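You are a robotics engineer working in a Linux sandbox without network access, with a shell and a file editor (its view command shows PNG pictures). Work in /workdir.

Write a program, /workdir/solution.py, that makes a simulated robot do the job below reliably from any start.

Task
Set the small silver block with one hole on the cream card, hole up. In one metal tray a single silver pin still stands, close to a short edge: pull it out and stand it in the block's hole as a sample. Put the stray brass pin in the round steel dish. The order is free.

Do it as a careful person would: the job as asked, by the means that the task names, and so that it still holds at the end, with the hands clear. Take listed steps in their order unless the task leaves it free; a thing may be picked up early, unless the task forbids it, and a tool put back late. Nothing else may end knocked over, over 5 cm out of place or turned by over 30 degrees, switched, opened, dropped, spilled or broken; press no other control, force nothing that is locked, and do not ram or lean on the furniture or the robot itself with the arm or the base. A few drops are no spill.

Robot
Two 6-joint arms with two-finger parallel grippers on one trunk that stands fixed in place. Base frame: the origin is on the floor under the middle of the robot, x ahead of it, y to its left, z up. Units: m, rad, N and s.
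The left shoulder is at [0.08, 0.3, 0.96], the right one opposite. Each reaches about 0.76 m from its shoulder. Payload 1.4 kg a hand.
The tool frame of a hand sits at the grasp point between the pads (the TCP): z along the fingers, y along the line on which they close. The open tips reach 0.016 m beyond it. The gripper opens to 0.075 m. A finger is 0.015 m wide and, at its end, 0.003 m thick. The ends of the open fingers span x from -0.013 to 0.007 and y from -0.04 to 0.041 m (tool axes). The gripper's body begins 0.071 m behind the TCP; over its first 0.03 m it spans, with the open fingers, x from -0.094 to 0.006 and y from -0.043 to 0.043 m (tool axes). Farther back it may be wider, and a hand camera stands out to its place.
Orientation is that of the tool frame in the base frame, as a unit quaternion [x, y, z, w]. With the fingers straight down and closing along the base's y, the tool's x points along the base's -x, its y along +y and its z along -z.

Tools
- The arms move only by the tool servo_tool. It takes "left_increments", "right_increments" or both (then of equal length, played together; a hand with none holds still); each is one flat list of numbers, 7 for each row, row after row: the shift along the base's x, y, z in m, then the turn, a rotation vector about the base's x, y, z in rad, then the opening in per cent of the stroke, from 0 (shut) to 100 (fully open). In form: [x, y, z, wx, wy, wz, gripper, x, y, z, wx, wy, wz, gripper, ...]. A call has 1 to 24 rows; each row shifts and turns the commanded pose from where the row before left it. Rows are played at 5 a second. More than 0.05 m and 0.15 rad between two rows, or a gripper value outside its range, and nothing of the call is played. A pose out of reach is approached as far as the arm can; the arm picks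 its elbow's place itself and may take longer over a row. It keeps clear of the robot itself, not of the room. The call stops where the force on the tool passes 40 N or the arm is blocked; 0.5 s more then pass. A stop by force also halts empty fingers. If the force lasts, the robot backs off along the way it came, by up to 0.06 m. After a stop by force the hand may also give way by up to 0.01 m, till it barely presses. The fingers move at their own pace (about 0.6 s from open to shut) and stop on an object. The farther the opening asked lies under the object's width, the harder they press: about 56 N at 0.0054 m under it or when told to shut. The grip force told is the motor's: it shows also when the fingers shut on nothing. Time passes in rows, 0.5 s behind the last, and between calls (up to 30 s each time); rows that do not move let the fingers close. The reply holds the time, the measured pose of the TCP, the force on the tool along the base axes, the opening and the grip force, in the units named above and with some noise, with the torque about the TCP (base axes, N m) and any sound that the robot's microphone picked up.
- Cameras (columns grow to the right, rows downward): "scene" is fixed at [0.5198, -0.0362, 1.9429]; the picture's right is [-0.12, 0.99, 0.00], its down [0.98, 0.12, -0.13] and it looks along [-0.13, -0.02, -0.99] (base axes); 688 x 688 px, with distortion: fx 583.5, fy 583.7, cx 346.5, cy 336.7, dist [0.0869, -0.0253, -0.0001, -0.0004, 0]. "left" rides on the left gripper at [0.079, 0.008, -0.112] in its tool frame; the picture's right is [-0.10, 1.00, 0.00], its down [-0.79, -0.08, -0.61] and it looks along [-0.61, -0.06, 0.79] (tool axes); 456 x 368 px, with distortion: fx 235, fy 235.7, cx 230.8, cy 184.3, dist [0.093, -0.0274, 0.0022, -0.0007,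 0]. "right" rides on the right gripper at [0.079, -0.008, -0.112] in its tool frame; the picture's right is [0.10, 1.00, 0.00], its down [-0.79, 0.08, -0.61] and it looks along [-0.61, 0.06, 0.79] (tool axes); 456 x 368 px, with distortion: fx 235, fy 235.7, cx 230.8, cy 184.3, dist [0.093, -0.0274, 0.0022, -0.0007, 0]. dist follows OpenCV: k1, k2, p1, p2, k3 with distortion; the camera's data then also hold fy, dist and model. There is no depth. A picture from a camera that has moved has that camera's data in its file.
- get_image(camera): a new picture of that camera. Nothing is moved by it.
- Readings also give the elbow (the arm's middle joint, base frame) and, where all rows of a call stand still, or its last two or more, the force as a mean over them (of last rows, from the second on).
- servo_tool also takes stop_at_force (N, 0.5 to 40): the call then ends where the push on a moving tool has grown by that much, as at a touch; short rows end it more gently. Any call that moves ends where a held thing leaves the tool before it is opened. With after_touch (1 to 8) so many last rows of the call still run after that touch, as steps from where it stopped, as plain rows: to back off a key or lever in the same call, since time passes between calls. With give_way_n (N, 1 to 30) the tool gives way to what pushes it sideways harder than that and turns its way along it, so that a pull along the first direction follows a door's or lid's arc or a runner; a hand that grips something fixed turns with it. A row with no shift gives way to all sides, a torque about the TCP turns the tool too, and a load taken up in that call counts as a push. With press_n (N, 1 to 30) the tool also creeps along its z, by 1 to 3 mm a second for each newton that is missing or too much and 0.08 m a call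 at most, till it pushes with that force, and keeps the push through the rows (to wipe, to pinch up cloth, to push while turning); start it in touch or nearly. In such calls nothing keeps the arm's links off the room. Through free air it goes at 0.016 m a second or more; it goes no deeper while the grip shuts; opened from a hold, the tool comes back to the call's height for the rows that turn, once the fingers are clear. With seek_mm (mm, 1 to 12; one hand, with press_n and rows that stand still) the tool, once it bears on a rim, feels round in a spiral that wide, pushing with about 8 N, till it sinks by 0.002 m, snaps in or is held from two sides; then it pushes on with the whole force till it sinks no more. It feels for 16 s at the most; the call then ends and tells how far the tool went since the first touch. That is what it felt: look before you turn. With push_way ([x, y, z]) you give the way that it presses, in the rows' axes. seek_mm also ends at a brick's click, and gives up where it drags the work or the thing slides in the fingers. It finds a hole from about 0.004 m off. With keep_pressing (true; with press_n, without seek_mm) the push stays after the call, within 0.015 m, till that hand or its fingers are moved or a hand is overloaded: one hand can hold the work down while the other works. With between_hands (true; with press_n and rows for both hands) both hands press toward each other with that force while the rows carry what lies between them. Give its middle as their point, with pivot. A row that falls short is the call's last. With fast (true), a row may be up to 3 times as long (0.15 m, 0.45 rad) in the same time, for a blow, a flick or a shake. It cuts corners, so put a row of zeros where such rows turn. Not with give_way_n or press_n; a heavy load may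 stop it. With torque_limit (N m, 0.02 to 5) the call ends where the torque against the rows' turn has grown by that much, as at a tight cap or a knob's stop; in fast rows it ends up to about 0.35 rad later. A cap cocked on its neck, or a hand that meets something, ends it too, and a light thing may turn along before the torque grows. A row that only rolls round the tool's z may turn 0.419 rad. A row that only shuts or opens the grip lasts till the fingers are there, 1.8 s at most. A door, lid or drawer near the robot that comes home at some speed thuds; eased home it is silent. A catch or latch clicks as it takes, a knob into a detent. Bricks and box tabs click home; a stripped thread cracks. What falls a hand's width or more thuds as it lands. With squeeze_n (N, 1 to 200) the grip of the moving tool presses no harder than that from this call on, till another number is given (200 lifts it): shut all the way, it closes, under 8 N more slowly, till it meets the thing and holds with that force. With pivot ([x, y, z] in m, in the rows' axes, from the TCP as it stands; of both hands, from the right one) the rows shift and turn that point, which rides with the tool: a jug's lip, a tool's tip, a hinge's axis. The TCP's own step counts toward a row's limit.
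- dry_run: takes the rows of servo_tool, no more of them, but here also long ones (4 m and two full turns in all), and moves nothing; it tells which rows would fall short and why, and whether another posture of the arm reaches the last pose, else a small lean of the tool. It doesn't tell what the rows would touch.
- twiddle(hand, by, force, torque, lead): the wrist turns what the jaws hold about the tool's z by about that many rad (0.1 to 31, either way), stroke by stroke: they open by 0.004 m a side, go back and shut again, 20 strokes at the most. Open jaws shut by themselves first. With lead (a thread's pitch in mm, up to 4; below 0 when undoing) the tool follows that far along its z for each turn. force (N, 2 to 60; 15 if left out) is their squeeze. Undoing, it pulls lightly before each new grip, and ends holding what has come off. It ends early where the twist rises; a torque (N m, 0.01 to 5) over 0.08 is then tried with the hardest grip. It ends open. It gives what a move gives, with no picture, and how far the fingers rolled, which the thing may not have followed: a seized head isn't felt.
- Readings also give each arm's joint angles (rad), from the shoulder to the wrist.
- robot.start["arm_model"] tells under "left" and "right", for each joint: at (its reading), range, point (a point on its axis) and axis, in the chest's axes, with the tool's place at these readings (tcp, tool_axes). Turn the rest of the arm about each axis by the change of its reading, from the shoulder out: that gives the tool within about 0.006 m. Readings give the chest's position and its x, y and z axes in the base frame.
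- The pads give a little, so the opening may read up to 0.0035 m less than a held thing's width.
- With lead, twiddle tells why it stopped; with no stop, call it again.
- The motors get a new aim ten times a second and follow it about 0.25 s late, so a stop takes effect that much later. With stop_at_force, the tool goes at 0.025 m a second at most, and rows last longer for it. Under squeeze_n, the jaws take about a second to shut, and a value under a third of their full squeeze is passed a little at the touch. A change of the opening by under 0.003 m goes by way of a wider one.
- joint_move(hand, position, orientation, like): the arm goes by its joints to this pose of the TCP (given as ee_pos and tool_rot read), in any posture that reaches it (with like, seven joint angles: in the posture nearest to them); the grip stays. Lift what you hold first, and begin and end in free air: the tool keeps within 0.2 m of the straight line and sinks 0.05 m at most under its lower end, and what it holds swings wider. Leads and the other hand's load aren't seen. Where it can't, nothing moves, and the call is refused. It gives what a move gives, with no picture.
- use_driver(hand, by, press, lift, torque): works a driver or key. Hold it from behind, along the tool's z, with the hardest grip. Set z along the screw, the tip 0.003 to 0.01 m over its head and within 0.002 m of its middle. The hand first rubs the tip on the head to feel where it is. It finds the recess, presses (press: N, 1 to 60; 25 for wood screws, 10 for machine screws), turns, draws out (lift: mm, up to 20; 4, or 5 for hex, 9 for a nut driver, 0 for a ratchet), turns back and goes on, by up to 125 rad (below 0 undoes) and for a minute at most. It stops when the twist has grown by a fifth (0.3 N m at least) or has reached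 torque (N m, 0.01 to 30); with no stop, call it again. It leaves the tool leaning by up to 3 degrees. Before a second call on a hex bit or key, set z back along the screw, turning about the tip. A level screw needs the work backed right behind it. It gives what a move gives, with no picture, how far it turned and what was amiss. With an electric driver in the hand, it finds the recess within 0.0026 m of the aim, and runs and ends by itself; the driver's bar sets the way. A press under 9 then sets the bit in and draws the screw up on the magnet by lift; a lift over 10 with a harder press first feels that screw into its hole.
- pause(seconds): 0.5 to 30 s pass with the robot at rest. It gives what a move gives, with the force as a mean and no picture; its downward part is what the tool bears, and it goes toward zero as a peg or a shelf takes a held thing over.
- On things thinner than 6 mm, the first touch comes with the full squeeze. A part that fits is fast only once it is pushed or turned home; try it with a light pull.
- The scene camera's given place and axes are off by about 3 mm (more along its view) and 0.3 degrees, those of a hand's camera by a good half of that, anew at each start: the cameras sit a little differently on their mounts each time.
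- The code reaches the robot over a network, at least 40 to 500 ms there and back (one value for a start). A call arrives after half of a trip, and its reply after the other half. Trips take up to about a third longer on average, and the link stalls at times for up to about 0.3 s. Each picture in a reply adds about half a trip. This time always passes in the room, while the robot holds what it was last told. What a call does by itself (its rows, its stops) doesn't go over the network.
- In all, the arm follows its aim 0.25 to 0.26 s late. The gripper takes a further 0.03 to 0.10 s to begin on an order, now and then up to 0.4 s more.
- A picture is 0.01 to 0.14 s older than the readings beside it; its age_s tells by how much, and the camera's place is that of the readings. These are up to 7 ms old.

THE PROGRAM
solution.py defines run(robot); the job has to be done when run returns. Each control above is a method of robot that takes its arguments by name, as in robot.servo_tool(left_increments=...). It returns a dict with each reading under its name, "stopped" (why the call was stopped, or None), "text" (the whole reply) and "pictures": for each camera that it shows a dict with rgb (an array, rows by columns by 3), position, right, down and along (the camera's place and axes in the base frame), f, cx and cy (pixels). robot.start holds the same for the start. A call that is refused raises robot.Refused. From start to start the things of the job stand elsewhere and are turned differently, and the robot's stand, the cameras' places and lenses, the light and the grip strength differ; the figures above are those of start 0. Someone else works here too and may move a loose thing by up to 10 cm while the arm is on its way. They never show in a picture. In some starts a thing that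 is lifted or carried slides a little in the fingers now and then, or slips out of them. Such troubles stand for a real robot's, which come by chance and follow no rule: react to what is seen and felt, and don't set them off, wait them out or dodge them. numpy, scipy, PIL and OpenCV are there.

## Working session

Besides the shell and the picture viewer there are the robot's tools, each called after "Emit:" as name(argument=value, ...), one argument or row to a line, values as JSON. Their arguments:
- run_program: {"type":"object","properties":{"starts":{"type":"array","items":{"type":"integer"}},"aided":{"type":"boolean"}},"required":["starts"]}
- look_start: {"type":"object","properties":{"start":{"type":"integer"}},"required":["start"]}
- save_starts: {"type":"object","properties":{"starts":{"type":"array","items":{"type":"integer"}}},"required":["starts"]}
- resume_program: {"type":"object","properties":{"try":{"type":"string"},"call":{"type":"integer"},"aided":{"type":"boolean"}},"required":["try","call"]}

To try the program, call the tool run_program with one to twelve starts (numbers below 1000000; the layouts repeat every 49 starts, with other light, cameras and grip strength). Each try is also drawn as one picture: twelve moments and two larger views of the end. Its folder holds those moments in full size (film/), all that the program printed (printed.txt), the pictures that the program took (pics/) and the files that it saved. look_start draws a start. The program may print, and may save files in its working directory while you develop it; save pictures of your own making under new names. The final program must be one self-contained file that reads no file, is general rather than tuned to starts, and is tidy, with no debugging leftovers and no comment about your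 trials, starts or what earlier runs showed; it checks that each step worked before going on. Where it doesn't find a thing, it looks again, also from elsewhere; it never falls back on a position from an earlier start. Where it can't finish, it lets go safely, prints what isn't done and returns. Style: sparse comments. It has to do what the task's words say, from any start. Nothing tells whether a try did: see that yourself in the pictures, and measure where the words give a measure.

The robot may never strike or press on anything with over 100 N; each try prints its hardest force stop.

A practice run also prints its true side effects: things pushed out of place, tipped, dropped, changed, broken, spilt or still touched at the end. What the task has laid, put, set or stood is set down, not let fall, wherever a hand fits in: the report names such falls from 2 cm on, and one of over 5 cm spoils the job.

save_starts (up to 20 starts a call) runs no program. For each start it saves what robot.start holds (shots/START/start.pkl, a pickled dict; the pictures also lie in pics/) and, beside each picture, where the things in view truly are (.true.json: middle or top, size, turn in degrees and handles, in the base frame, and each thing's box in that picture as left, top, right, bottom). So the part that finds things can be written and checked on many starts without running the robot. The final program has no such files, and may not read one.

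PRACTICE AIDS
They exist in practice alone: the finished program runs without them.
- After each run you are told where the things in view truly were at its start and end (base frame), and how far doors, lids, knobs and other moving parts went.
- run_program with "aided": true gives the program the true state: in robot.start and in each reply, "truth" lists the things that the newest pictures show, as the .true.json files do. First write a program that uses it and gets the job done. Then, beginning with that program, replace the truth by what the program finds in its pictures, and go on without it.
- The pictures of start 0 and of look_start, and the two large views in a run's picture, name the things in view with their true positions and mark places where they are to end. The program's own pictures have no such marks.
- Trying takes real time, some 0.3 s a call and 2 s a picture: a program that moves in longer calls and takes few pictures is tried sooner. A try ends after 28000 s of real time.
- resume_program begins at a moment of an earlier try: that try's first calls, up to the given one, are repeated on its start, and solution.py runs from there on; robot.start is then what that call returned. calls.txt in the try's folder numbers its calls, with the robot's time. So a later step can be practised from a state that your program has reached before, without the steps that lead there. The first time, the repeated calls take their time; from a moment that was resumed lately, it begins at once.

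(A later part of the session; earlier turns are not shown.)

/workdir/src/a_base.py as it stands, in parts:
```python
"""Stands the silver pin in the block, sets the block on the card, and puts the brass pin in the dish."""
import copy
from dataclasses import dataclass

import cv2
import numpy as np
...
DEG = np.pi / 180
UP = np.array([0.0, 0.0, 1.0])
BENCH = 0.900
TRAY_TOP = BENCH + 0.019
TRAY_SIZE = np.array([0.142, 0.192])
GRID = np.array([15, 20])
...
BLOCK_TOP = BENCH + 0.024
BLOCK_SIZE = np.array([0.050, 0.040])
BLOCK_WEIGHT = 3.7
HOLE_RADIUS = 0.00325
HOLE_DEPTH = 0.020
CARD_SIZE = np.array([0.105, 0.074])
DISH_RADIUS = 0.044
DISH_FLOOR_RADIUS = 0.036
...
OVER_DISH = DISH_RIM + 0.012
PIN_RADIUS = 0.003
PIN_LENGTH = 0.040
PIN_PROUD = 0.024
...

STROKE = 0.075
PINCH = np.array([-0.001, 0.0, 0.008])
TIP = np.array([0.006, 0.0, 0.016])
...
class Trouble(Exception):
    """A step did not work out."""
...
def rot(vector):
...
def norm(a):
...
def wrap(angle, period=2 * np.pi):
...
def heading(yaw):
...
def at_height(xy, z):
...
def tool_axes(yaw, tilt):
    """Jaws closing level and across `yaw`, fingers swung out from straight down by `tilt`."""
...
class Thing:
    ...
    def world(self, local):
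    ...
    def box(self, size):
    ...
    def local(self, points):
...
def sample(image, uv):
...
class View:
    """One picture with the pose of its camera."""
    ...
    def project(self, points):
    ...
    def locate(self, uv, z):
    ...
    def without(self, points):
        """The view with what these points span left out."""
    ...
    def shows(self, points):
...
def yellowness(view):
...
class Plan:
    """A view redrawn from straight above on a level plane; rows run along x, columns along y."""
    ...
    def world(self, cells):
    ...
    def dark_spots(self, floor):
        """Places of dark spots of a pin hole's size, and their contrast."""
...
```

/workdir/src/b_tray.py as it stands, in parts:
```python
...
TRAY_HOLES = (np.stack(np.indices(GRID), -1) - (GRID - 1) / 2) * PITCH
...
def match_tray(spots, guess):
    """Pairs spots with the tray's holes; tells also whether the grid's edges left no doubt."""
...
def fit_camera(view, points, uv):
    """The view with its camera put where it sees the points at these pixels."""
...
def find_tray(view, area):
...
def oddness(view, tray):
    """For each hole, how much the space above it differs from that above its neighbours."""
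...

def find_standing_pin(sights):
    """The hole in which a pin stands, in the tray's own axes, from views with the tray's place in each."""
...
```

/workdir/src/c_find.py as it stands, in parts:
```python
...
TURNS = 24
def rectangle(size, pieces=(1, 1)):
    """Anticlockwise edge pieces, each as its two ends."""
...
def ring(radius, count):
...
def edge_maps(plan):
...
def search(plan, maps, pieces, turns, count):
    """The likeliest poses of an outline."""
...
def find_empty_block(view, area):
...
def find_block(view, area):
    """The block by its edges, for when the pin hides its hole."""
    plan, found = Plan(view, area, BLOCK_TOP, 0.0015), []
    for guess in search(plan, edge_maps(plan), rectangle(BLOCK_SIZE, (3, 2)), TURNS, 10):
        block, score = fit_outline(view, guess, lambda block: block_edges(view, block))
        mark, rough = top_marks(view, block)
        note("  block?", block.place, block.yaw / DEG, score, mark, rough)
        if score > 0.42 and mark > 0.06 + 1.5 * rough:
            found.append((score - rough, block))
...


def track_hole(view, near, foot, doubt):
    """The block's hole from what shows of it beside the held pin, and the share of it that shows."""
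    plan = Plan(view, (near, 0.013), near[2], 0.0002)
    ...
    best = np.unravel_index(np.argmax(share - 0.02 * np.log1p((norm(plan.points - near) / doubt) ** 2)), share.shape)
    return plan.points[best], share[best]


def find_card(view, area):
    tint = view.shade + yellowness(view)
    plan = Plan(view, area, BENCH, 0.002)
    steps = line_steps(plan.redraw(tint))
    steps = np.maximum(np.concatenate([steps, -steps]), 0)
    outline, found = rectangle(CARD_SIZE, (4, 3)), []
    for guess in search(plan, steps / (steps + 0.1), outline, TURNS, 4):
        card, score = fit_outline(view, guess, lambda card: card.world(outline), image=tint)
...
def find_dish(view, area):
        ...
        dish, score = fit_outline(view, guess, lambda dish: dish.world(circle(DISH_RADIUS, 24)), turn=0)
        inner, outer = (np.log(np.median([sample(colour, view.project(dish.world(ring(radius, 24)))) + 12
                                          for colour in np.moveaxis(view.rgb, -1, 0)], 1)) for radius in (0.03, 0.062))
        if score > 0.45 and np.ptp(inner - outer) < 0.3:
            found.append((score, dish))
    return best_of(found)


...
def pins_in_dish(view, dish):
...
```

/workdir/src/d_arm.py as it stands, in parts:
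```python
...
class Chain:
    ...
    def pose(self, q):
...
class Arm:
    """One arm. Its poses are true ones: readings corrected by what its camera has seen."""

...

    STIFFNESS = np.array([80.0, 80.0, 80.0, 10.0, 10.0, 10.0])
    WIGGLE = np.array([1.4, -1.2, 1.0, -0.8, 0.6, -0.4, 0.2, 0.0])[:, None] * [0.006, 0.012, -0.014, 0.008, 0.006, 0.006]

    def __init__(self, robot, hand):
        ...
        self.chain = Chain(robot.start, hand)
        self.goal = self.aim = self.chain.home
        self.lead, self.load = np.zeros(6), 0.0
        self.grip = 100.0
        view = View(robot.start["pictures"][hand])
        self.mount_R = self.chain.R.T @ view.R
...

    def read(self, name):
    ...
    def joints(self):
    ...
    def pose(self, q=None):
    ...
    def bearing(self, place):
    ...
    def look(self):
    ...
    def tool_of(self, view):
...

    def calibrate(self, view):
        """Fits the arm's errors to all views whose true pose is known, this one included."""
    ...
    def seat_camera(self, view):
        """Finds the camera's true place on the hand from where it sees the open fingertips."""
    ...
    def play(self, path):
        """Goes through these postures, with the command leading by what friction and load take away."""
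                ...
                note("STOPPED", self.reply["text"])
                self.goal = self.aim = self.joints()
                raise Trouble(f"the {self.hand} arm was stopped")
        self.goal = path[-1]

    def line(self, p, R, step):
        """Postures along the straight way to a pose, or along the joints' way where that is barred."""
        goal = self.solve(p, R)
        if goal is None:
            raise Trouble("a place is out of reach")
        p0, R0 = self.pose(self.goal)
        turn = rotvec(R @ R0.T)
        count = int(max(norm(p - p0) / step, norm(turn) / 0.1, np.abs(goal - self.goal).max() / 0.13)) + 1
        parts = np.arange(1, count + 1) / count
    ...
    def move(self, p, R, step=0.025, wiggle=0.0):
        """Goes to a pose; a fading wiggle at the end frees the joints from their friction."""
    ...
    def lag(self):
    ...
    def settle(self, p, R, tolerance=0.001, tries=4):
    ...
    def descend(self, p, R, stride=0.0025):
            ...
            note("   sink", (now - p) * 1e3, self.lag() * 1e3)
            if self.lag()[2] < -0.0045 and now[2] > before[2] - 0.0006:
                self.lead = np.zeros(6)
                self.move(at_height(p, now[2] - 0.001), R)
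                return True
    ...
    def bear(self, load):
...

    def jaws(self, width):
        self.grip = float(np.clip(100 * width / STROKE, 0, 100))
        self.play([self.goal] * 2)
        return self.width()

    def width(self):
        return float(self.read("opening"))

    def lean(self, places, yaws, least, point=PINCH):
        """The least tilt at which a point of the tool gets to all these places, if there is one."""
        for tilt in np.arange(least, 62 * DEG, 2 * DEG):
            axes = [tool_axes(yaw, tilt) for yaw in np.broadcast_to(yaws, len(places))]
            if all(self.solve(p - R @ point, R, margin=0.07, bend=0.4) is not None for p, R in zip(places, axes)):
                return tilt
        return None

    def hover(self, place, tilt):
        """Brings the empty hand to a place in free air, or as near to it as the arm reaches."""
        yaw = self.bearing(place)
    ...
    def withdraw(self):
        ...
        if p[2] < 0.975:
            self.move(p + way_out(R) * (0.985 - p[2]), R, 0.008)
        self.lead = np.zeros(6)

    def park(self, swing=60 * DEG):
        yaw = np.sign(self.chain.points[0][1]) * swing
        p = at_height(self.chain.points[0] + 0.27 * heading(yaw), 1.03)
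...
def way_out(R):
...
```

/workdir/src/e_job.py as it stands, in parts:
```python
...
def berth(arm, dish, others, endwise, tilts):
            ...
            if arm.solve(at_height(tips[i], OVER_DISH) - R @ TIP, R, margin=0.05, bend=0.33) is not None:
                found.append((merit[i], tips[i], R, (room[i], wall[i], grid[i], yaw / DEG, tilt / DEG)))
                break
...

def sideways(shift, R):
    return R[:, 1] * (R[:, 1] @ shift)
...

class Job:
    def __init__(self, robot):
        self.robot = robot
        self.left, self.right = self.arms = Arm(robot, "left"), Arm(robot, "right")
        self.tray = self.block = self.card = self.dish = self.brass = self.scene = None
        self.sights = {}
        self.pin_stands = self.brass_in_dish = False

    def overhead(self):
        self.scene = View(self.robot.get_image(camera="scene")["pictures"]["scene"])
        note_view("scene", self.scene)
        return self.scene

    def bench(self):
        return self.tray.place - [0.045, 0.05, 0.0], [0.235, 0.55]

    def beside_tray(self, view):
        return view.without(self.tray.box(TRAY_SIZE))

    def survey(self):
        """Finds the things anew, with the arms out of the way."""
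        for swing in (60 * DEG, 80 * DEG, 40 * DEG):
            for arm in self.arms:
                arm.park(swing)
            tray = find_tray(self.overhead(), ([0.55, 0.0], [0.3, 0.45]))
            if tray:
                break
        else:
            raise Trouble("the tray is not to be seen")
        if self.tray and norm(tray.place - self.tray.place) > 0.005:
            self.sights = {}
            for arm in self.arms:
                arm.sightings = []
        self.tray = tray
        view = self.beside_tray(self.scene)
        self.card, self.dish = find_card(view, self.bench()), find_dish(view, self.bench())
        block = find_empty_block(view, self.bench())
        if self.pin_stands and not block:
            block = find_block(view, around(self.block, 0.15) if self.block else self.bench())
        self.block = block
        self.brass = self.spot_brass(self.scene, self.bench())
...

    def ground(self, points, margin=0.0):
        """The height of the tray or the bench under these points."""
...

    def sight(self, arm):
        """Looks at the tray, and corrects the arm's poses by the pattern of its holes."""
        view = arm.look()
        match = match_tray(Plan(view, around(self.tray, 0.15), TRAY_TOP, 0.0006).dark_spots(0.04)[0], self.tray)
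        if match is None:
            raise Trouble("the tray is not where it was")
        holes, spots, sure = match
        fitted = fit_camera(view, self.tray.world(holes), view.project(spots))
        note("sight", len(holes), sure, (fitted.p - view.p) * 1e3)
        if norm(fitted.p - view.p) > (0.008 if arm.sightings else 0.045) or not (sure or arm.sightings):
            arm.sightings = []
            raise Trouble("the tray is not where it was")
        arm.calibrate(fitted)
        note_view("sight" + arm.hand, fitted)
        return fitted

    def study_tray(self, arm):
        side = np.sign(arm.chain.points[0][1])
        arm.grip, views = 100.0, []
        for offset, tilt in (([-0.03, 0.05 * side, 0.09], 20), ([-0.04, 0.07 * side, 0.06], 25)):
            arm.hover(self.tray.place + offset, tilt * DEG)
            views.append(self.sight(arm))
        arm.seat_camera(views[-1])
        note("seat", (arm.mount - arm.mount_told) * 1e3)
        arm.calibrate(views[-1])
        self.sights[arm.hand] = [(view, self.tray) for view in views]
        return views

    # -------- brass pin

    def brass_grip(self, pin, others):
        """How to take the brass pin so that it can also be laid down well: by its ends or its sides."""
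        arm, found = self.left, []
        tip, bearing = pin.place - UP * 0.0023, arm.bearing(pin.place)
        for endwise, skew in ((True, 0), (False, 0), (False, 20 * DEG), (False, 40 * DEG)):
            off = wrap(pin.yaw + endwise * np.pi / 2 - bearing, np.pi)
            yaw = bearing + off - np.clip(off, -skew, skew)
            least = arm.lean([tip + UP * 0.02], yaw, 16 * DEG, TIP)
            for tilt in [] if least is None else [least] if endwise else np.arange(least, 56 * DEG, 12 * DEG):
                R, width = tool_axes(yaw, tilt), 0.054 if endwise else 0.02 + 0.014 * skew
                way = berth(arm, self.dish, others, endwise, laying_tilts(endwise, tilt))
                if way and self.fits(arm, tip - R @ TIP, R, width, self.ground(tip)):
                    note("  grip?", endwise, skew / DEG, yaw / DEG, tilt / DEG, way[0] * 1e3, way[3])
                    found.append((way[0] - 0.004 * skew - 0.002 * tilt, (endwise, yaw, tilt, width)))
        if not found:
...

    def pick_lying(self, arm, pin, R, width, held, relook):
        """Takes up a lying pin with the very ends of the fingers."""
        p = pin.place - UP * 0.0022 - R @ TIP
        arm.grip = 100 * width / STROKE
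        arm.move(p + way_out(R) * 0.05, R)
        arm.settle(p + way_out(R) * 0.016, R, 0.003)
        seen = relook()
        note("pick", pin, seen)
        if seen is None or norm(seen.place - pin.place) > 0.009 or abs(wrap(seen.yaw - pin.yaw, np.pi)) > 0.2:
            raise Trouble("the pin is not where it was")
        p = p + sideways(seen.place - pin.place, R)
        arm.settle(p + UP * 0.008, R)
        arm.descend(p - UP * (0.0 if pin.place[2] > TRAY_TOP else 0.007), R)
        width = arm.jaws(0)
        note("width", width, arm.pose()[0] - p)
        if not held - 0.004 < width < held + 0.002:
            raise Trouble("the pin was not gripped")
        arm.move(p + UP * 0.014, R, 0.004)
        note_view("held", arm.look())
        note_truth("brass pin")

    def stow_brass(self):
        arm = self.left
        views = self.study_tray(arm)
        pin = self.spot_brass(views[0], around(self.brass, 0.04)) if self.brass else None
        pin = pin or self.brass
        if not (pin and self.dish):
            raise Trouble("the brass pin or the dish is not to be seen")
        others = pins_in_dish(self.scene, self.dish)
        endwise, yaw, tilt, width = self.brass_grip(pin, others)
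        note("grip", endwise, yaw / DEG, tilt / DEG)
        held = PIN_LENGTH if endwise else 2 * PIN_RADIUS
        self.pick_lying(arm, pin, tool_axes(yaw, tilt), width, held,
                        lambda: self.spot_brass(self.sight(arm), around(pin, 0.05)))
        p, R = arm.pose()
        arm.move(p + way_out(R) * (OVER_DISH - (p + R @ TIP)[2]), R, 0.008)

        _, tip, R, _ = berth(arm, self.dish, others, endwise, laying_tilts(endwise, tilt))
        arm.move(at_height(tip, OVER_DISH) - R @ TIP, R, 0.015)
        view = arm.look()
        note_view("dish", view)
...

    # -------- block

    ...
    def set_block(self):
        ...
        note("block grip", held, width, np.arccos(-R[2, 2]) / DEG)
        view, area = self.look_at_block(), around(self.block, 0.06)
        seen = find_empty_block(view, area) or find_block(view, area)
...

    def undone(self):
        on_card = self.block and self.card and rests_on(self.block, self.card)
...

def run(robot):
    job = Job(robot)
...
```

View /workdir/tmp/m.png

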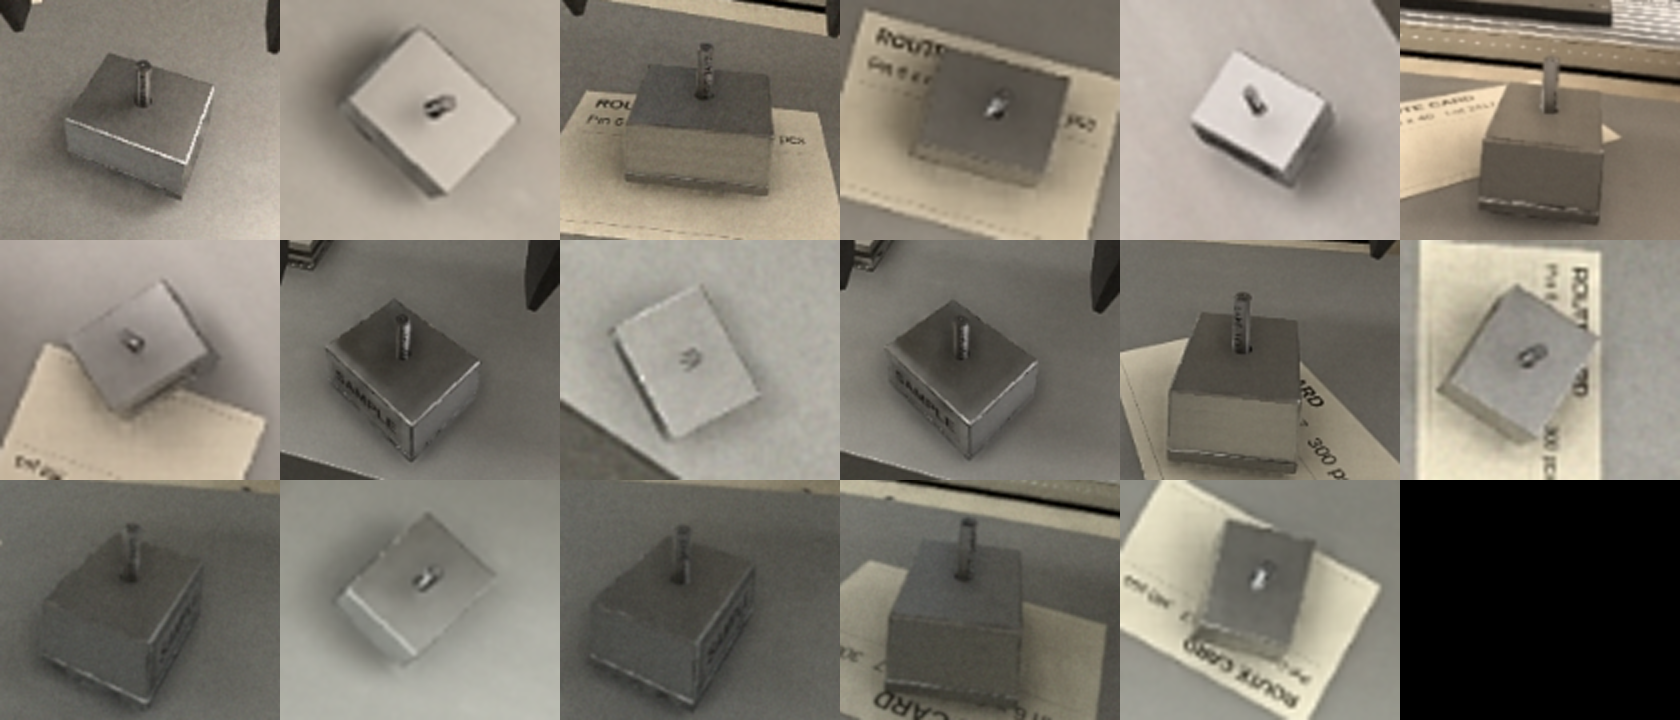

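```bash
cd /workdir && cp -r src tmp/src_014 && python - <<'E'
import re
def sub(path, old, new, count=1):
    t=open(path).read(); assert old in t, (path, old[:60]); open(path,'w').write(t.replace(old,new,count))
def between(path, a, b, new):
    t=open(path).read(); i=t.index(a); j=t.index(b,i) if b else len(t); open(path,'w').write(t[:i]+new+t[j:])
c='src/c_find.py'
sub(c,'''    for guess in search(plan, edge_maps(plan), rectangle(BLOCK_SIZE, (3, 2)), TURNS, 10):
''','''    guesses = search(plan, edge_maps(plan), rectangle(BLOCK_SIZE, (3, 2)), TURNS, 10)
    for guess in filter(None, [find_empty_block(view, area), *guesses]):
''')
sub(c,'''        note("  block?", block.place, block.yaw / DEG, score, mark, rough)
''','')
sub(c,'''    """The block's hole from what shows of it beside the held pin, and the share of it that shows."""''','''    """The block's hole from what shows of it beside the held pin."""''')
sub(c,'''    return plan.points[best], share[best]
''','''    return plan.points[best]


def hole_showing(view, hole):
    """How long the black stretch across the hole is, along the line of sight."""
    light = np.exp(view.shade) - 12
    across = Thing(hole, np.arctan2(*(hole - view.p)[1::-1])).world(np.linspace([-0.005, 0], [0.003, 0], 40))
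    top = np.median(sample(light, view.project(Thing(hole).world(ring(0.008, 24)))))
    return 0.008 * np.mean(sample(light, view.project(across)) < 0.3 * top)
''')
between(c,'''        inner, outer = (np.log(np.median([sample(colour''','''            found.append((score, dish))''','''        inner, outer = (np.median(sample(yellowness(view), view.project(dish.world(ring(radius, 24)))))
                        for radius in (0.03, 0.062))
        if score > 0.45 and abs(inner - outer) < 0.25:
''')
d='src/d_arm.py'
sub(d,'''    WIGGLE = np.array([1.4, -1.2, 1.0, -0.8, 0.6, -0.4, 0.2, 0.0])[:, None] * [0.006, 0.012, -0.014, 0.008, 0.006, 0.006]
''','''    SIDEWAYS = np.array([1, 0, 0, 0, 1, 1])
    WIGGLE = np.outer([1.4, -1.2, 1.0, -0.8, 0.6, -0.4, 0.2, 0.0], [0.006, 0.012, -0.014, 0.008, 0.006, 0.006])
''')
sub(d,'''        self.grip = 100.0
        view''','''        self.grip, self.held = 100.0, None
        view''')
sub(d,'''                self.goal = self.aim = self.joints()
                raise Trouble(f"the {self.hand} arm was stopped")
        self.goal = path[-1]
''','''                self.goal = self.aim = self.joints()
                self.load = 0.0
                self.check_hold()
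                raise Trouble(f"the {self.hand} arm was stopped")
        self.goal = path[-1]
        self.check_hold()

    def check_hold(self):
        if self.held and self.width() < self.held - 0.003:
            self.held, self.load = None, 0.0
            raise Trouble(f"the {self.hand} hand has lost its hold")
''')
sub(d,'''            if self.lag()[2] < -0.0045 and now[2] > before[2] - 0.0006:
                self.lead = np.zeros(6)
''','''            if self.lag()[2] < -0.006 and now[2] > before[2] - 0.0006:
                self.lead = self.lead * self.SIDEWAYS
''')
sub(d,'''    def jaws(self, width):
        self.grip = float(np.clip(100 * width / STROKE, 0, 100))
        self.play([self.goal] * 2)
        return self.width()
''','''    def jaws(self, width):
        self.grip, self.held = float(np.clip(100 * width / STROKE, 0, 100)), None
        self.play([self.goal] * 2)

    def take(self, width):
        self.jaws(0.0)
        note("width", self.width() * 1e3)
        if not width - 0.0035 < self.width() < width + 0.003:
            raise Trouble(f"the {self.hand} hand has missed its grip")
        self.held = self.width()

    def set_down(self, p, R):
        """Lowers what the hand holds till it rests; p is where the tool is expected to be by then."""
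        self.move(p + UP * 0.004, R, 0.003)
        self.bear(0.0)
        if not self.descend(p - UP * 0.015, R):
            raise Trouble("the ground was not felt")
''')
sub(d,'''            self.move(p + way_out(R) * (0.985 - p[2]), R, 0.008)
        self.lead = np.zeros(6)
''','''            self.move(p + way_out(R) * (0.985 - p[2]), R, 0.008)
        self.lead = self.lead * self.SIDEWAYS
''')
e='src/e_job.py'
between(e,'class Job:','    def ground(self',
'''class Job:
    def __init__(self, robot):
        self.robot = robot
        self.left, self.right = self.arms = Arm(robot, "left"), Arm(robot, "right")
        self.tray = self.block = self.card = self.dish = self.brass = self.scene = None
        self.pin_stands = self.brass_in_dish = False
        self.sights, self.missed = {}, []
        self.refuge = self.silver_foot = None

    def overhead(self):
        self.scene = View(self.robot.get_image(camera="scene")["pictures"]["scene"])
        note_view("scene", self.scene)
        return self.scene

    def overheads(self):
        """Views from above, with the arms out of the way in one place after another."""
        for swing in (60, 78, 42):
            for arm in self.arms:
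                arm.park(swing * DEG)
            yield self.overhead()

    def glances(self):
        """Views of the bench with the areas to search in them: from above, then from the hands."""
        bench = self.tray.place - [0.045, 0.05, 0.0], [0.235, 0.55]
        yield self.scene, bench
        for view in self.overheads():
            yield view, bench
        for arm in self.arms:
            self.study_tray(arm)
            for ahead, aside in ((0.0, 0.03), (0.08, 0.2), (-0.08, 0.2), (0.0, 0.36)):
                spot = self.tray.place + [ahead, aside * arm.side, 0.0]
                arm.hover(spot + UP * 0.09, 16 * DEG)
                yield arm.look(), (spot, 0.15)
            arm.park()

    def beside_tray(self, view):
        return view.without(self.tray.box(TRAY_SIZE))

    def survey(self):
        """Finds all things anew."""
        tray = first(find_tray(view, ([0.55, 0.0], [0.3, 0.45])) for view in self.overheads())
        if tray is None:
            raise Trouble("the tray is not to be seen")
        if self.tray and norm(tray.box(TRAY_SIZE) - self.tray.box(TRAY_SIZE)).max() > 0.004:
            self.sights = {}
            for arm in self.arms:
                arm.sightings = []
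        self.tray, self.block, self.card, self.dish, self.brass = tray, None, None, None, None
        for view, area in self.glances():
            beside = self.beside_tray(view)
            self.block = self.block or (find_block if self.pin_stands else find_empty_block)(beside, area)
            self.card = self.card or find_card(beside, area)
            self.dish = self.dish or find_dish(beside, area)
            self.brass = self.brass or self.spot_brass(view, area)
            if self.brass and self.dish:
                self.brass_in_dish = norm(self.dish.local(self.brass.place)) < DISH_FLOOR_RADIUS
            note("survey", self.tray, self.block, self.card, self.dish, self.brass)
            if self.block and self.card and (self.brass_in_dish or self.brass and self.dish):
                break
        for arm in self.arms:
            arm.park()

    def confirm(self, name, expected, seen, slack):
        """How far from its expected place a hand sees a thing. One that it misses is first looked for anew."""
        note("confirm", name, seen and (seen.place - expected.place) * 1e3)
        if seen and norm(seen.place - expected.place) < slack and abs(wrap(seen.yaw - expected.yaw, np.pi)) < 0.2:
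            return seen.place - expected.place
        if any(norm(place - expected.place) < 0.003 for place in self.missed):
            return np.zeros(3)
        self.missed.append(expected.place)
        raise Trouble(f"the {name} is not where it was")

''')
between(e,'    def sight(self','    # -------- brass pin',
'''    def sight(self, arm):
        """Looks from the hand, and corrects the arm's poses by the tray's holes where they show well."""
        view = arm.look()
        match = match_tray(Plan(view, around(self.tray, 0.15), TRAY_TOP, 0.0006).dark_spots(0.04)[0], self.tray)
        if match:
            holes, spots, sure = match
            fitted = fit_camera(view, self.tray.world(holes), view.project(spots))
            note("sight", len(holes), sure, (fitted.p - view.p) * 1e3)
            slack = (0.008 if sure else 0.004) if arm.sightings else 0.045 * sure
            if len(holes) > 100 and norm(fitted.p - view.p) < slack:
                arm.calibrate(fitted)
                note_view("sight" + arm.hand, fitted)
                return fitted
            if len(holes) > 150 and sure:
                arm.sightings = []
        if not arm.sightings:
            raise Trouble("the tray is not where it was")
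        return view

    def study_tray(self, arm):
        arm.grip, views = 100.0, []
        for offset, tilt in (([-0.03, 0.05 * arm.side, 0.09], 20), ([-0.04, 0.07 * arm.side, 0.06], 25)):
            arm.hover(self.tray.place + offset, tilt * DEG)
            views.append(self.sight(arm))
        arm.seat_camera(views[-1])
        note("seat", (arm.mount - arm.mount_told) * 1e3)
        arm.calibrate(views[-1])
        self.sights[arm.hand] = views
        return views

    def let_go(self, arm):
        """Sets down what the hand still holds where it is safe, and draws the hand back."""
        if arm.held:
            p, R, height = self.refuge
            arm.move(at_height(arm.pose()[0], height), arm.pose()[1], 0.005)
            arm.move(at_height(p, height), R, 0.012)
            arm.set_down(p, R)
        if arm.grip == 0:
            arm.jaws(arm.width() + 0.01)
        arm.withdraw()

''')
between(e,'    def pick_lying(self','    # -------- block',
'''    def pick_lying(self, arm, pin, R, width, held, relook):
        """Takes up a lying pin with the very ends of the fingers."""
        p = pin.place - UP * 0.0022 - R @ TIP
        arm.grip = 100 * width / STROKE
        arm.move(p + way_out(R) * 0.05, R)
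        arm.settle(p + way_out(R) * 0.016, R, 0.003)
        p = p + sideways(self.confirm("pin", pin, relook(self.sight(arm)), 0.009), R)
        arm.settle(p + UP * 0.008, R)
        arm.descend(p - UP * (0.0 if pin.place[2] > TRAY_TOP else 0.007), R)
        arm.take(held)
        self.refuge = arm.pose()[0], R, OVER_DISH - R[2] @ TIP
        arm.move(p + UP * 0.014, R, 0.004)
        arm.move(p + UP * 0.014 + way_out(R) * (self.refuge[2] - p[2] - 0.014), R, 0.008)

    def stow_brass(self):
        arm = self.left
        if not (self.brass and self.dish):
            raise Trouble("the brass pin or the dish is not to be seen")
        pin = self.spot_brass(self.study_tray(arm)[0], around(self.brass, 0.04))
        if pin is None or self.ground(self.brass.place) == BENCH:
            pin = self.brass
        others = pins_in_dish(self.scene, self.dish)
        endwise, yaw, tilt, width = self.brass_grip(pin, others)
        note("grip", endwise, yaw / DEG, tilt / DEG)
        held = PIN_LENGTH if endwise else 2 * PIN_RADIUS
        self.pick_lying(arm, pin, tool_axes(yaw, tilt), width, held,
                        lambda view: self.spot_brass(view, around(pin, 0.05)))

        _, tip, R = berth(arm, self.dish, others, endwise, laying_tilts(endwise, tilt))
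        arm.move(at_height(tip, OVER_DISH) - R @ TIP, R, 0.015)
        view = arm.look()
        note_view("dish", view)
        seen = find_dish(self.beside_tray(view), around(self.dish, 0.08))
        p = tip + sideways(self.confirm("dish", self.dish, seen, 0.016), R) - R @ TIP
        arm.settle(p + UP * 0.022, R, 0.0015)
        arm.descend(p, R, 0.004)
        if arm.pose()[0][2] > p[2] + 0.012:
            raise Trouble("the hand does not get down into the dish")
        arm.jaws(held + 0.005)
        arm.withdraw()
        self.brass_in_dish = True

    # -------- silver pin

    def look_at_block(self):
        arm = self.right
        arm.grip = 100.0
        arm.hover(at_height(self.block.place - 0.02 * heading(arm.bearing(self.block.place)), 0.985), 16 * DEG)
        view = self.beside_tray(arm.look())
        note_view("block", view)
        empty = find_empty_block(view, around(self.block, 0.06))
        note("empty", empty and hole_showing(view, empty.place) * 1e3)
        if self.pin_stands and empty and hole_showing(view, empty.place) > 0.004:
            self.pin_stands = False
            raise Trouble("the block's hole is empty")
        return view

    def find_silver(self):
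        """The foot of the silver pin where it stands."""
        if "left" not in self.sights:
            self.study_tray(self.left)
            self.left.park()
        self.study_tray(self.right)
        if self.silver_foot is not None:
            return self.silver_foot
        hole = find_standing_pin(self.sights["left"] + self.sights["right"], self.tray)
        if hole is None:
            raise Trouble("no pin stands in the tray")
        return hole - UP * (PIN_LENGTH - PIN_PROUD)

    def pull_pin(self, stand):
        """Lifts the standing pin; gives its foot in the tool's axes and the tilt that keeps it upright."""
        arm = self.right
        pinch = stand + UP * (PIN_LENGTH - 0.007)
        tilts = []
        for spare in (0.02, 0.06):
            places = [at_height(stand, TRAY_TOP + 0.05),
                      self.block.place + UP * 0.048 + spare * heading(arm.bearing(self.block.place))]
            tilts.append(arm.lean(places, [arm.bearing(place) for place in places], 28 * DEG))
        if tilts[0] is None:
            raise Trouble("the silver pin or the block is out of reach")
        tilt = max(tilts[0], min(tilts[1] or 0.0, 38 * DEG))
        note("tilt", tilt / DEG)
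        R = tool_axes(arm.bearing(stand), tilt)
        p = pinch - R @ PINCH
        arm.grip = 35.0
        arm.move(p + way_out(R) * 0.03, R)
        self.sight(arm)
        arm.settle(p, R, 0.002)
        for _ in range(3):
            self.sight(arm)
            if np.all(np.abs((p - arm.pose()[0]) @ R) < [0.002, 0.001, 0.002]):
                break
            arm.settle(p, R, 0.0008, tries=2)
        self.sights, self.silver_foot = {}, None
        arm.take(2 * PIN_RADIUS)
        p, R = arm.tool_of(self.sight(arm))
        foot = (stand - p) @ R * [1, 0, 1]
        note("foot", (stand - p) @ R * 1e3)
        self.refuge = p, R, BLOCK_TOP + 0.014 - R[2] @ foot
        arm.move(at_height(p, self.refuge[2]), R, 0.003)
        arm.lead = arm.lead * arm.SIDEWAYS
        return foot, np.arctan2(-R[2, 0], -R[2, 2])

    def land_pin(self, foot, tilt, beyond):
        """Sets the pin's foot on the block, this far beyond the hole; gives the hole and the tool's axes."""
        arm = self.right
        for _ in range(3):
            yaw = arm.bearing(self.block.place)
            R = tool_axes(yaw, tilt)
            offset = beyond * heading(yaw) - R @ foot
            arm.move(self.block.place + offset + UP * 0.015, R, 0.015, wiggle=1.0)
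            self.refuge = self.block.place + offset, R, self.refuge[2]
            view, area = self.beside_tray(arm.look()), around(self.block, 0.14)
            note_view("hover", view)
            block = find_empty_block(view, area) or find_empty_block(self.beside_tray(self.overhead()), area)
            if block is None:
                raise Trouble("the block is not where it was")
            if norm(block.place - self.block.place) < 0.02:
                break
            self.block = block
        hole = block.place
        for height in (0.01, 0.007):
            hole = track_hole(view, hole, arm.point(foot, view), 0.003)
            arm.settle(hole + offset + UP * height, R, tries=3)
            view = arm.look()
        hole = track_hole(view, hole, arm.point(foot, view), 0.003)
        arm.descend(hole + offset - UP * 0.019, R)
        return view.locate(view.project(hole), max(arm.point(foot)[2], BLOCK_TOP - 0.006)), R

    def insert(self, foot, hole, R):
        """Draws the pin's foot back till it covers the hole, and presses lightly; tells whether it sank."""
        arm, top = self.right, hole[2]
        frame, goal = rot(UP * arm.bearing(hole)), arm.pose(arm.goal)[0]
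        for _ in range(24):
            view = arm.look()
            showing = hole_showing(view, hole)
            if showing > 0.0025:
                hole = track_hole(view, hole, arm.point(foot, view), 0.001)
            beyond, aside, above = (arm.point(foot, view) - hole) @ frame
            note(" feel", np.array([beyond, aside, above]) * 1e3, showing * 1e3, arm.lag() @ frame * 1e3)
            if showing < 0.0003 or beyond < -0.004 or above < -0.0015:
                break
            press = 0.001 if above > 0.0006 else np.clip(arm.lag()[2] + 0.0025, 0, 0.001)
            goal = goal - frame @ [0.0015 if showing > 0.0045 else 0.0009, np.clip(0.8 * aside, -0.001, 0.001), press]
            arm.move(goal, R, wiggle=0.6)

        def push(force, depth, wiggle):
            arm.load = -force
            p = arm.pose()[0] - UP * depth
            arm.move(p + sideways(hole - arm.point(foot), R), R, 0.002, wiggle)
            note(" seat", (arm.point(foot) - hole) @ frame * 1e3, arm.lag() @ frame * 1e3)

        for force in (1.0, 1.5, 2.0, 2.0):
            if arm.point(foot)[2] > top - 0.002:
                push(force, 0.0, 0.3 + 0.4 * force)
        for _ in range(6):
            if top - 0.017 < arm.point(foot)[2] < top - 0.002:
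                push(0.5, 0.006, 0.7)
        arm.load = 0.0
        sunk = arm.point(foot)[2] < top - 0.011
        p = arm.pose()[0]
        arm.move(p if sunk else at_height(p, self.refuge[2]), R, 0.004)
        return sunk

    def stand_pin(self):
        arm = self.right
        if not self.block:
            raise Trouble("the block is not to be seen")
        foot, tilt = self.pull_pin(self.find_silver())
        try:
            if not any(self.insert(foot, *self.land_pin(foot, tilt, beyond)) for beyond in (0.007, 0.011, 0.008, 0.012)):
                raise Trouble("the silver pin did not go into the hole")
        except Trouble:
            if arm.held:
                p, R, _ = self.refuge
                arm.descend(p - UP * 0.035, R)
                self.silver_foot = arm.point(foot)
                arm.jaws(0.02)
            raise
        arm.jaws(0.025)
        arm.withdraw()
        self.pin_stands = True
        self.look_at_block()

''')
between(e,'        view, area = self.look_at_block(), around','    def undone',
'''        seen = find_block(self.look_at_block(), around(self.block, 0.06))
        p = p + sideways(self.confirm("block", self.block, seen, 0.014), arm.pose()[1])
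        arm.grip = 100 * width / STROKE
        arm.move(p + way_out(R) * 0.055, R)
        arm.settle(p + way_out(R) * 0.03, R, 0.002)
        arm.settle(p, R, 0.002)
        arm.take(held)
        height = p[2] + 0.02 + self.ground(np.linspace(self.block.place, self.card.place), 0.04).max() - BENCH
        self.refuge = p, R, height
        arm.bear(BLOCK_WEIGHT)
        arm.move(at_height(p, height), R, 0.004)
        note("lifted", (arm.pose()[0] - p) * 1e3)
        arm.move(at_height(end_p, height), end_R, 0.012)
        note("carried", (arm.pose()[0] - end_p) * 1e3)
        arm.set_down(end_p, end_R)
        arm.jaws(width)
        arm.withdraw()
        self.block = Thing(at_height(self.card.place, BLOCK_TOP))
        self.look_at_block()

''')
between(e,'def run(robot)',None,
'''def attempt(job, action):
    """Runs an action; after trouble, frees the hands. Tells whether it went through."""
    try:
        action()
        return True
    except (Trouble, job.robot.Refused) as trouble:
        print(f"Trouble: {trouble}.")
        note("TROUBLE", trouble)
    for arm in job.arms:
        for _ in range(2):
            with suppress(Trouble, job.robot.Refused):
                job.let_go(arm)
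                break
    return False


def run(robot):
    job, tries = Job(robot), Counter()
    for arm in job.arms:
        arm.move(at_height(arm.pose()[0], 1.02), tool_axes(0, 14 * DEG))
    while attempt(job, job.survey) or attempt(job, job.survey):
        step = first(step for step, _ in job.undone() if tries[step] < TRIES)
        if step is None:
            break
        tries[step] += 1
        attempt(job, step)
    for _, words in job.undone():
        print(f"Not done: {words}.")
''')
sub(e,'''found.append((merit[i], tips[i], R, (room[i], wall[i], grid[i], yaw / DEG, tilt / DEG)))''','found.append((merit[i], tips[i], R))')
sub(e,'''                    note("  grip?", endwise, skew / DEG, yaw / DEG, tilt / DEG, way[0] * 1e3, way[3])
''','')
sub(e,'''def sideways(shift''','''def first(things):
    return next(filter(None, things), None)


def sideways(shift''')
a='src/a_base.py'
sub(a,'import copy\n','import copy\nfrom collections import Counter\nfrom contextlib import suppress\n')
sub(a,'HOLE_DEPTH = 0.020\n','')
sub(a,'STROKE = 0.075\n','TRIES = 5\nSTROKE = 0.075\n')
sub(d,'''        self.goal = self.aim = self.chain.home
''','''        self.side = np.sign(self.chain.points[0][1])
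        self.goal = self.aim = self.chain.home
''')
sub(d,'yaw = np.sign(self.chain.points[0][1]) * swing','yaw = self.side * swing')
sub(d,'''    def calibrate(self''','''    def point(self, local, view=None):
        """Where a point of the tool is now, or was in a view."""
        p, R = self.tool_of(view) if view else self.pose()
        return p + R @ local

    def calibrate(self''')
b='src/b_tray.py'
between(b,'def find_standing_pin',None,'''def find_standing_pin(views, tray):
    """The hole in which a pin stands."""
    odd = np.array([oddness(view, tray) for view in views])
    odd = np.nan_to_num(odd - np.nanmedian(odd, (1, 2), keepdims=True), nan=0.02)
    score = np.sqrt(np.maximum(odd, 0)).mean(0) ** 2
    note("  pin?", np.unravel_index(np.argmax(score), GRID), np.sort(score.ravel())[-4:], odd.reshape(len(odd), -1)[:, np.argmax(score)])
    return tray.world(TRAY_HOLES.reshape(-1, 2)[np.argmax(score)]) if score.max() > 0.06 else None


''')
E
sh b.sh - && cat tmp/s2.py && (cd tmp && time python s2.py | tail -8)
```

```text
import lib
from lib import *
ss=[int(a) for a in sys.argv[1:]] or range(60); lib.VERBOSE=len(ss)<4
E={}
for s in ss:
    S,T=shot(s); t0=time.time(); v=View(S['pictures']['scene']); out=[]
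    T['tray']={'centre':np.array(T['brass pin']['centre'])+[.02,-.03,0],'yaw':0}; T['brass pin']['yaw']=90
    e0=np.zeros(2); tray=find_tray(v,([.55,0],[.28,.45])); area=(tray.place-[.045,.05,0],[.235,.55]); w=v.without(tray.box(TRAY_SIZE))
    F=dict(tray=tray,block=find_empty_block(w,area),card=find_card(w,area),dish=find_dish(w,area),brass=find_brass(v,area,TRAY_TOP+.003))
    for a,n in(('tray','tray'),('block','sample stand'),('card','route card'),('dish','steel dish'),('brass','brass pin')):
        o=F[a]
        if o is None: out.append(a+' NONE'); continue
        e=(o.place-T[n]['centre'])[:2]*1e3-e0; y=0 if a=='dish' else wrap(o.yaw/DEG-T[n]['yaw'],180)
        if a=='tray': e0=e
        if (norm(e)>6 and a!='tray') or norm(e)>15 or abs(y)>4: out.append(f'{a} {e} {y:.0f}')
        else: E.setdefault(a,[]).append([*e,y])
    P=pins_in_dish(v,F['dish'])
    if len(P)!=2: out.append(f'oily {len(P)}')
    for t in T['oily'] if P else []:
        o=min(P,key=lambda o:norm((o.place-t['centre'])[:2]*1e3-e0)); e=(o.place-t['centre'])[:2]*1e3-e0; y=wrap(o.yaw/DEG-t['yaw']-90,180)
        if norm(e)>6 or abs(y)>6: out.append(f'oily {e} {y:.0f}')
        else: E.setdefault('oily',[]).append([*e,y])
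    if out: print(s,out)
print(time.time()-t0)
for a in E: print(a,len(E[a]),np.sqrt(np.mean(np.square(E[a]),0)))
57 ['oily [0.89 0.58] 6']
0.728872537612915
tray 60 [4.21 4.52 0.17]
block 60 [1.06 1.25 0.84]
card 60 [0.9  0.96 0.3 ]
dish 60 [0.99 1.17 0.  ]
brass 60 [0.79 0.48 0.71]
oily 117 [0.91 1.27 1.39]
real	0m47.130s
user	0m46.384s
sys	0m2.477s
```

Emit:
run_program(
  starts=[98,99,100,101,102,103,104,105],
)

```text
start 98: the program ran to its end; ended at 235 s after 126 calls; force stops 0; side effects: dish was pushed out of place; picture: runs/015_start98/film.png
truly, at the start (base frame, m): sample stand middle [0.615, -0.342, 0.912], turned -55.0 degrees; route card middle [0.484, -0.268, 0.9], turned -165.0 degrees; sample stand hole top [0.615, -0.342, 0.904], turned -55.0 degrees; brass pin middle [0.53, -0.012, 0.922], turned 0.0 degrees; steel dish middle [0.52, 0.211, 0.918], turned 27.0 degrees; oily pin middle [0.514, 0.224, 0.907], turned 119.0 degrees; oily pin middle [0.527, 0.198, 0.907], turned 114.0 degrees; outfeed pin tray middle [0.55, -0.042, 0.909], turned -90.0 degrees; vee block middle [0.69, 0.488, 0.914], turned -90.0 degrees
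truly, at the end (base frame, m): sample stand middle [0.478, -0.269, 0.912], turned 15.0 degrees; route card middle [0.484, -0.268, 0.9], turned -165.0 degrees; marked pin middle [0.477, -0.269, 0.924], turned -87.0 degrees; sample stand hole top [0.478, -0.269, 0.904], turned 15.0 degrees; brass pin middle [0.464, 0.276, 0.907], turned -46.0 degrees; steel dish middle [0.472, 0.27, 0.918], turned 35.0 degrees; oily pin middle [0.454, 0.289, 0.907], turned -43.0 degrees; oily pin middle [0.474, 0.27, 0.907], turned 123.0 degrees
Trouble: a place is out of reach.

start 99: the program ran to its end; ended at 283 s after 142 calls; force stops 0; side effects: none; picture: runs/015_start99/film.png
truly, at the start (base frame, m): sample stand middle [0.508, -0.438, 0.912], turned 154.0 degrees; route card middle [0.685, -0.305, 0.9], turned -148.0 degrees; marked pin middle [0.565, -0.135, 0.923], turned -131.0 degrees; sample stand hole top [0.508, -0.438, 0.904], turned 154.0 degrees; brass pin middle [0.58, -0.031, 0.922], turned 0.0 degrees; steel dish middle [0.679, 0.177, 0.918], turned 4.0 degrees; oily pin middle [0.678, 0.191, 0.907], turned 97.0 degrees; oily pin middle [0.68, 0.162, 0.907], turned 91.0 degrees
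truly, at the end (base frame, m): sample stand middle [0.686, -0.31, 0.912], turned 180.0 degrees; route card middle [0.685, -0.305, 0.9], turned -148.0 degrees; marked pin middle [0.687, -0.31, 0.924], turned -139.0 degrees; sample stand hole top [0.686, -0.31, 0.904], turned 180.0 degrees; brass pin middle [0.693, 0.177, 0.907], turned 95.0 degrees; steel dish middle [0.679, 0.177, 0.918], turned 4.0 degrees
truly, parts that move: start button slides from 0 (shut) to 4 (open) mm: -0 at the start, -0 to -0 on the way, -0 at the end; focus button slides from 0 (shut) to 4 (open) mm: -0 at the start, -0 to -0 on the way, -0 at the end; laser switch turns from 0 (shut) to 90 (open) degrees: 90 at the start, 90 to 90 on the way, 90 at the end

start 100: the program ran to its end; ended at 187 s after 113 calls; force stops 0; side effects: none; picture: runs/015_start100/film.png
truly, at the start (base frame, m): sample stand middle [0.506, -0.316, 0.912], turned 72.0 degrees; route card middle [0.617, -0.192, 0.9], turned -79.0 degrees; marked pin middle [0.473, -0.004, 0.923], turned -131.0 degrees; sample stand hole top [0.506, -0.316, 0.904], turned 72.0 degrees; brass pin middle [0.488, 0.1, 0.922], turned 0.0 degrees; steel dish middle [0.468, 0.252, 0.918], turned -119.0 degrees; oily pin middle [0.455, 0.259, 0.907], turned -32.0 degrees; oily pin middle [0.48, 0.245, 0.907], turned -26.0 degrees; outfeed pin tray middle [0.508, 0.07, 0.909], turned -90.0 degrees
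truly, at the end (base frame, m): sample stand middle [0.616, -0.199, 0.912], turned 100.0 degrees; route card middle [0.617, -0.192, 0.9], turned -79.0 degrees; marked pin middle [0.615, -0.199, 0.924], turned -140.0 degrees; sample stand hole top [0.616, -0.199, 0.904], turned 100.0 degrees; brass pin middle [0.473, 0.256, 0.907], turned -27.0 degrees; steel dish middle [0.473, 0.255, 0.918], turned -115.0 degrees; oily pin middle [0.466, 0.257, 0.907], turned 152.0 degrees; oily pin middle [0.495, 0.245, 0.907], turned -22.0 degrees

start 101: the program ran to its end; ended at 229 s after 118 calls; force stops 0; side effects: none; picture: runs/015_start101/film.png
truly, at the start (base frame, m): sample stand middle [0.498, -0.278, 0.912], turned -169.0 degrees; route card middle [0.661, -0.197, 0.9], turned 145.0 degrees; marked pin middle [0.554, -0.004, 0.923], turned -131.0 degrees; sample stand hole top [0.498, -0.278, 0.904], turned -169.0 degrees; brass pin middle [0.569, 0.1, 0.922], turned 0.0 degrees; steel dish middle [0.544, 0.309, 0.918], turned -44.0 degrees; oily pin middle [0.533, 0.298, 0.907], turned 43.0 degrees; oily pin middle [0.554, 0.319, 0.907], turned 49.0 degrees; outfeed pin tray middle [0.589, 0.07, 0.909], turned -90.0 degrees
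truly, at the end (base frame, m): sample stand middle [0.663, -0.199, 0.912], turned -170.0 degrees; route card middle [0.661, -0.197, 0.9], turned 145.0 degrees; marked pin middle [0.663, -0.199, 0.924], turned -160.0 degrees; sample stand hole top [0.663, -0.199, 0.904], turned -170.0 degrees; brass pin middle [0.541, 0.308, 0.907], turned -139.0 degrees; steel dish middle [0.544, 0.309, 0.918], turned -44.0 degrees; oily pin middle [0.533, 0.298, 0.907], turned 43.0 degrees; oily pin middle [0.554, 0.319, 0.907], turned 49.0 degrees

start 102: the program ran to its end; ended at 245 s after 119 calls; force stops 0; side effects: none; picture: runs/015_start102/film.png
truly, at the start (base frame, m): sample stand middle [0.406, -0.155, 0.912], turned 154.0 degrees; route card middle [0.552, -0.17, 0.9], turned -89.0 degrees; marked pin middle [0.554, -0.004, 0.923], turned -131.0 degrees; sample stand hole top [0.406, -0.155, 0.904], turned 154.0 degrees; brass pin middle [0.569, 0.1, 0.922], turned 0.0 degrees; steel dish middle [0.446, 0.202, 0.918], turned -179.0 degrees; oily pin middle [0.446, 0.217, 0.907], turned -92.0 degrees; oily pin middle [0.446, 0.188, 0.907], turned -86.0 degrees; outfeed pin tray middle [0.589, 0.07, 0.909], turned -90.0 degrees
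truly, at the end (base frame, m): sample stand middle [0.55, -0.169, 0.912], turned 92.0 degrees; route card middle [0.552, -0.17, 0.9], turned -89.0 degrees; marked pin middle [0.549, -0.169, 0.924], turned 159.0 degrees; sample stand hole top [0.55, -0.169, 0.904], turned 92.0 degrees; brass pin middle [0.447, 0.207, 0.907], turned -93.0 degrees; steel dish middle [0.447, 0.201, 0.918], turned -179.0 degrees; oily pin middle [0.447, 0.217, 0.907], turned -92.0 degrees; oily pin middle [0.447, 0.188, 0.907], turned -86.0 degrees

start 103: the program ran to its end; ended at 203 s after 119 calls; force stops 0; side effects: none; picture: runs/015_start103/film.png
truly, at the start (base frame, m): sample stand middle [0.512, -0.411, 0.912], turned 118.0 degrees; route card middle [0.707, -0.266, 0.9], turned -54.0 degrees; marked pin middle [0.565, -0.081, 0.923], turned -131.0 degrees; sample stand hole top [0.512, -0.411, 0.904], turned 118.0 degrees; brass pin middle [0.58, 0.023, 0.922], turned 0.0 degrees; steel dish middle [0.616, 0.254, 0.918], turned 154.0 degrees; oily pin middle [0.61, 0.241, 0.907], turned -113.0 degrees; oily pin middle [0.623, 0.268, 0.907], turned -119.0 degrees; outfeed pin tray middle [0.6, -0.007, 0.909], turned -90.0 degrees
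truly, at the end (base frame, m): sample stand middle [0.704, -0.272, 0.912], turned -177.0 degrees; route card middle [0.707, -0.266, 0.9], turned -54.0 degrees; marked pin middle [0.703, -0.273, 0.924], turned -102.0 degrees; sample stand hole top [0.704, -0.272, 0.904], turned -177.0 degrees; brass pin middle [0.622, 0.253, 0.907], turned 69.0 degrees; steel dish middle [0.616, 0.254, 0.918], turned 154.0 degrees
truly, parts that move: start button slides from 0 (shut) to 4 (open) mm: -0 at the start, -0 to -0 on the way, -0 at the end; laser switch turns from 0 (shut) to 90 (open) degrees: 90 at the start, 90 to 90 on the way, 90 at the end; focus button slides from 0 (shut) to 4 (open) mm: -0 at the start, -0 to -0 on the way, -0 at the end; park button slides from 0 (shut) to 4 (open) mm: -0 at the start, -0 to -0 on the way, -0 at the end

start 104: the program ran to its end; ended at 217 s after 118 calls; force stops 0; side effects: none; picture: runs/015_start104/film.png
truly, at the start (base frame, m): sample stand middle [0.486, -0.245, 0.912], turned 30.0 degrees; route card middle [0.679, -0.275, 0.9], turned -148.0 degrees; marked pin middle [0.515, -0.127, 0.923], turned -131.0 degrees; sample stand hole top [0.486, -0.245, 0.904], turned 30.0 degrees; brass pin middle [0.53, -0.023, 0.922], turned 0.0 degrees; steel dish middle [0.637, 0.207, 0.918], turned -28.0 degrees; oily pin middle [0.63, 0.194, 0.907], turned 59.0 degrees; oily pin middle [0.644, 0.219, 0.907], turned 65.0 degrees; outfeed pin tray middle [0.55, -0.053, 0.909], turned -90.0 degrees; vee block middle [0.69, 0.477, 0.914], turned -90.0 degrees
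truly, at the end (base frame, m): sample stand middle [0.679, -0.274, 0.912], turned 2.0 degrees; route card middle [0.679, -0.275, 0.9], turned -148.0 degrees; marked pin middle [0.68, -0.274, 0.924], turned -174.0 degrees; sample stand hole top [0.679, -0.274, 0.904], turned 2.0 degrees; brass pin middle [0.651, 0.199, 0.907], turned 57.0 degrees; steel dish middle [0.639, 0.206, 0.918], turned -28.0 degrees

start 105: the program ran to its end; ended at 251 s after 116 calls; force stops 0; side effects: none; picture: runs/015_start105/film.png
truly, at the start (base frame, m): sample stand middle [0.507, -0.226, 0.912], turned 172.0 degrees; route card middle [0.426, -0.112, 0.9], turned 124.0 degrees; marked pin middle [0.476, -0.004, 0.923], turned -131.0 degrees; sample stand hole top [0.507, -0.226, 0.904], turned 172.0 degrees; brass pin middle [0.491, 0.1, 0.922], turned 0.0 degrees; steel dish middle [0.518, 0.313, 0.918], turned 131.0 degrees; oily pin middle [0.507, 0.304, 0.907], turned -136.0 degrees; oily pin middle [0.529, 0.323, 0.907], turned -142.0 degrees; outfeed pin tray middle [0.511, 0.07, 0.909], turned -90.0 degrees
truly, at the end (base frame, m): sample stand middle [0.429, -0.113, 0.912], turned 123.0 degrees; route card middle [0.426, -0.112, 0.9], turned 124.0 degrees; marked pin middle [0.429, -0.113, 0.924], turned 159.0 degrees; sample stand hole top [0.429, -0.113, 0.904], turned 123.0 degrees; brass pin middle [0.518, 0.309, 0.907], turned -143.0 degrees; steel dish middle [0.522, 0.311, 0.918], turned 128.0 degrees; oily pin middle [0.51, 0.303, 0.907], turned -139.0 degrees; oily pin middle [0.536, 0.322, 0.907], turned -145.0 degrees
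```

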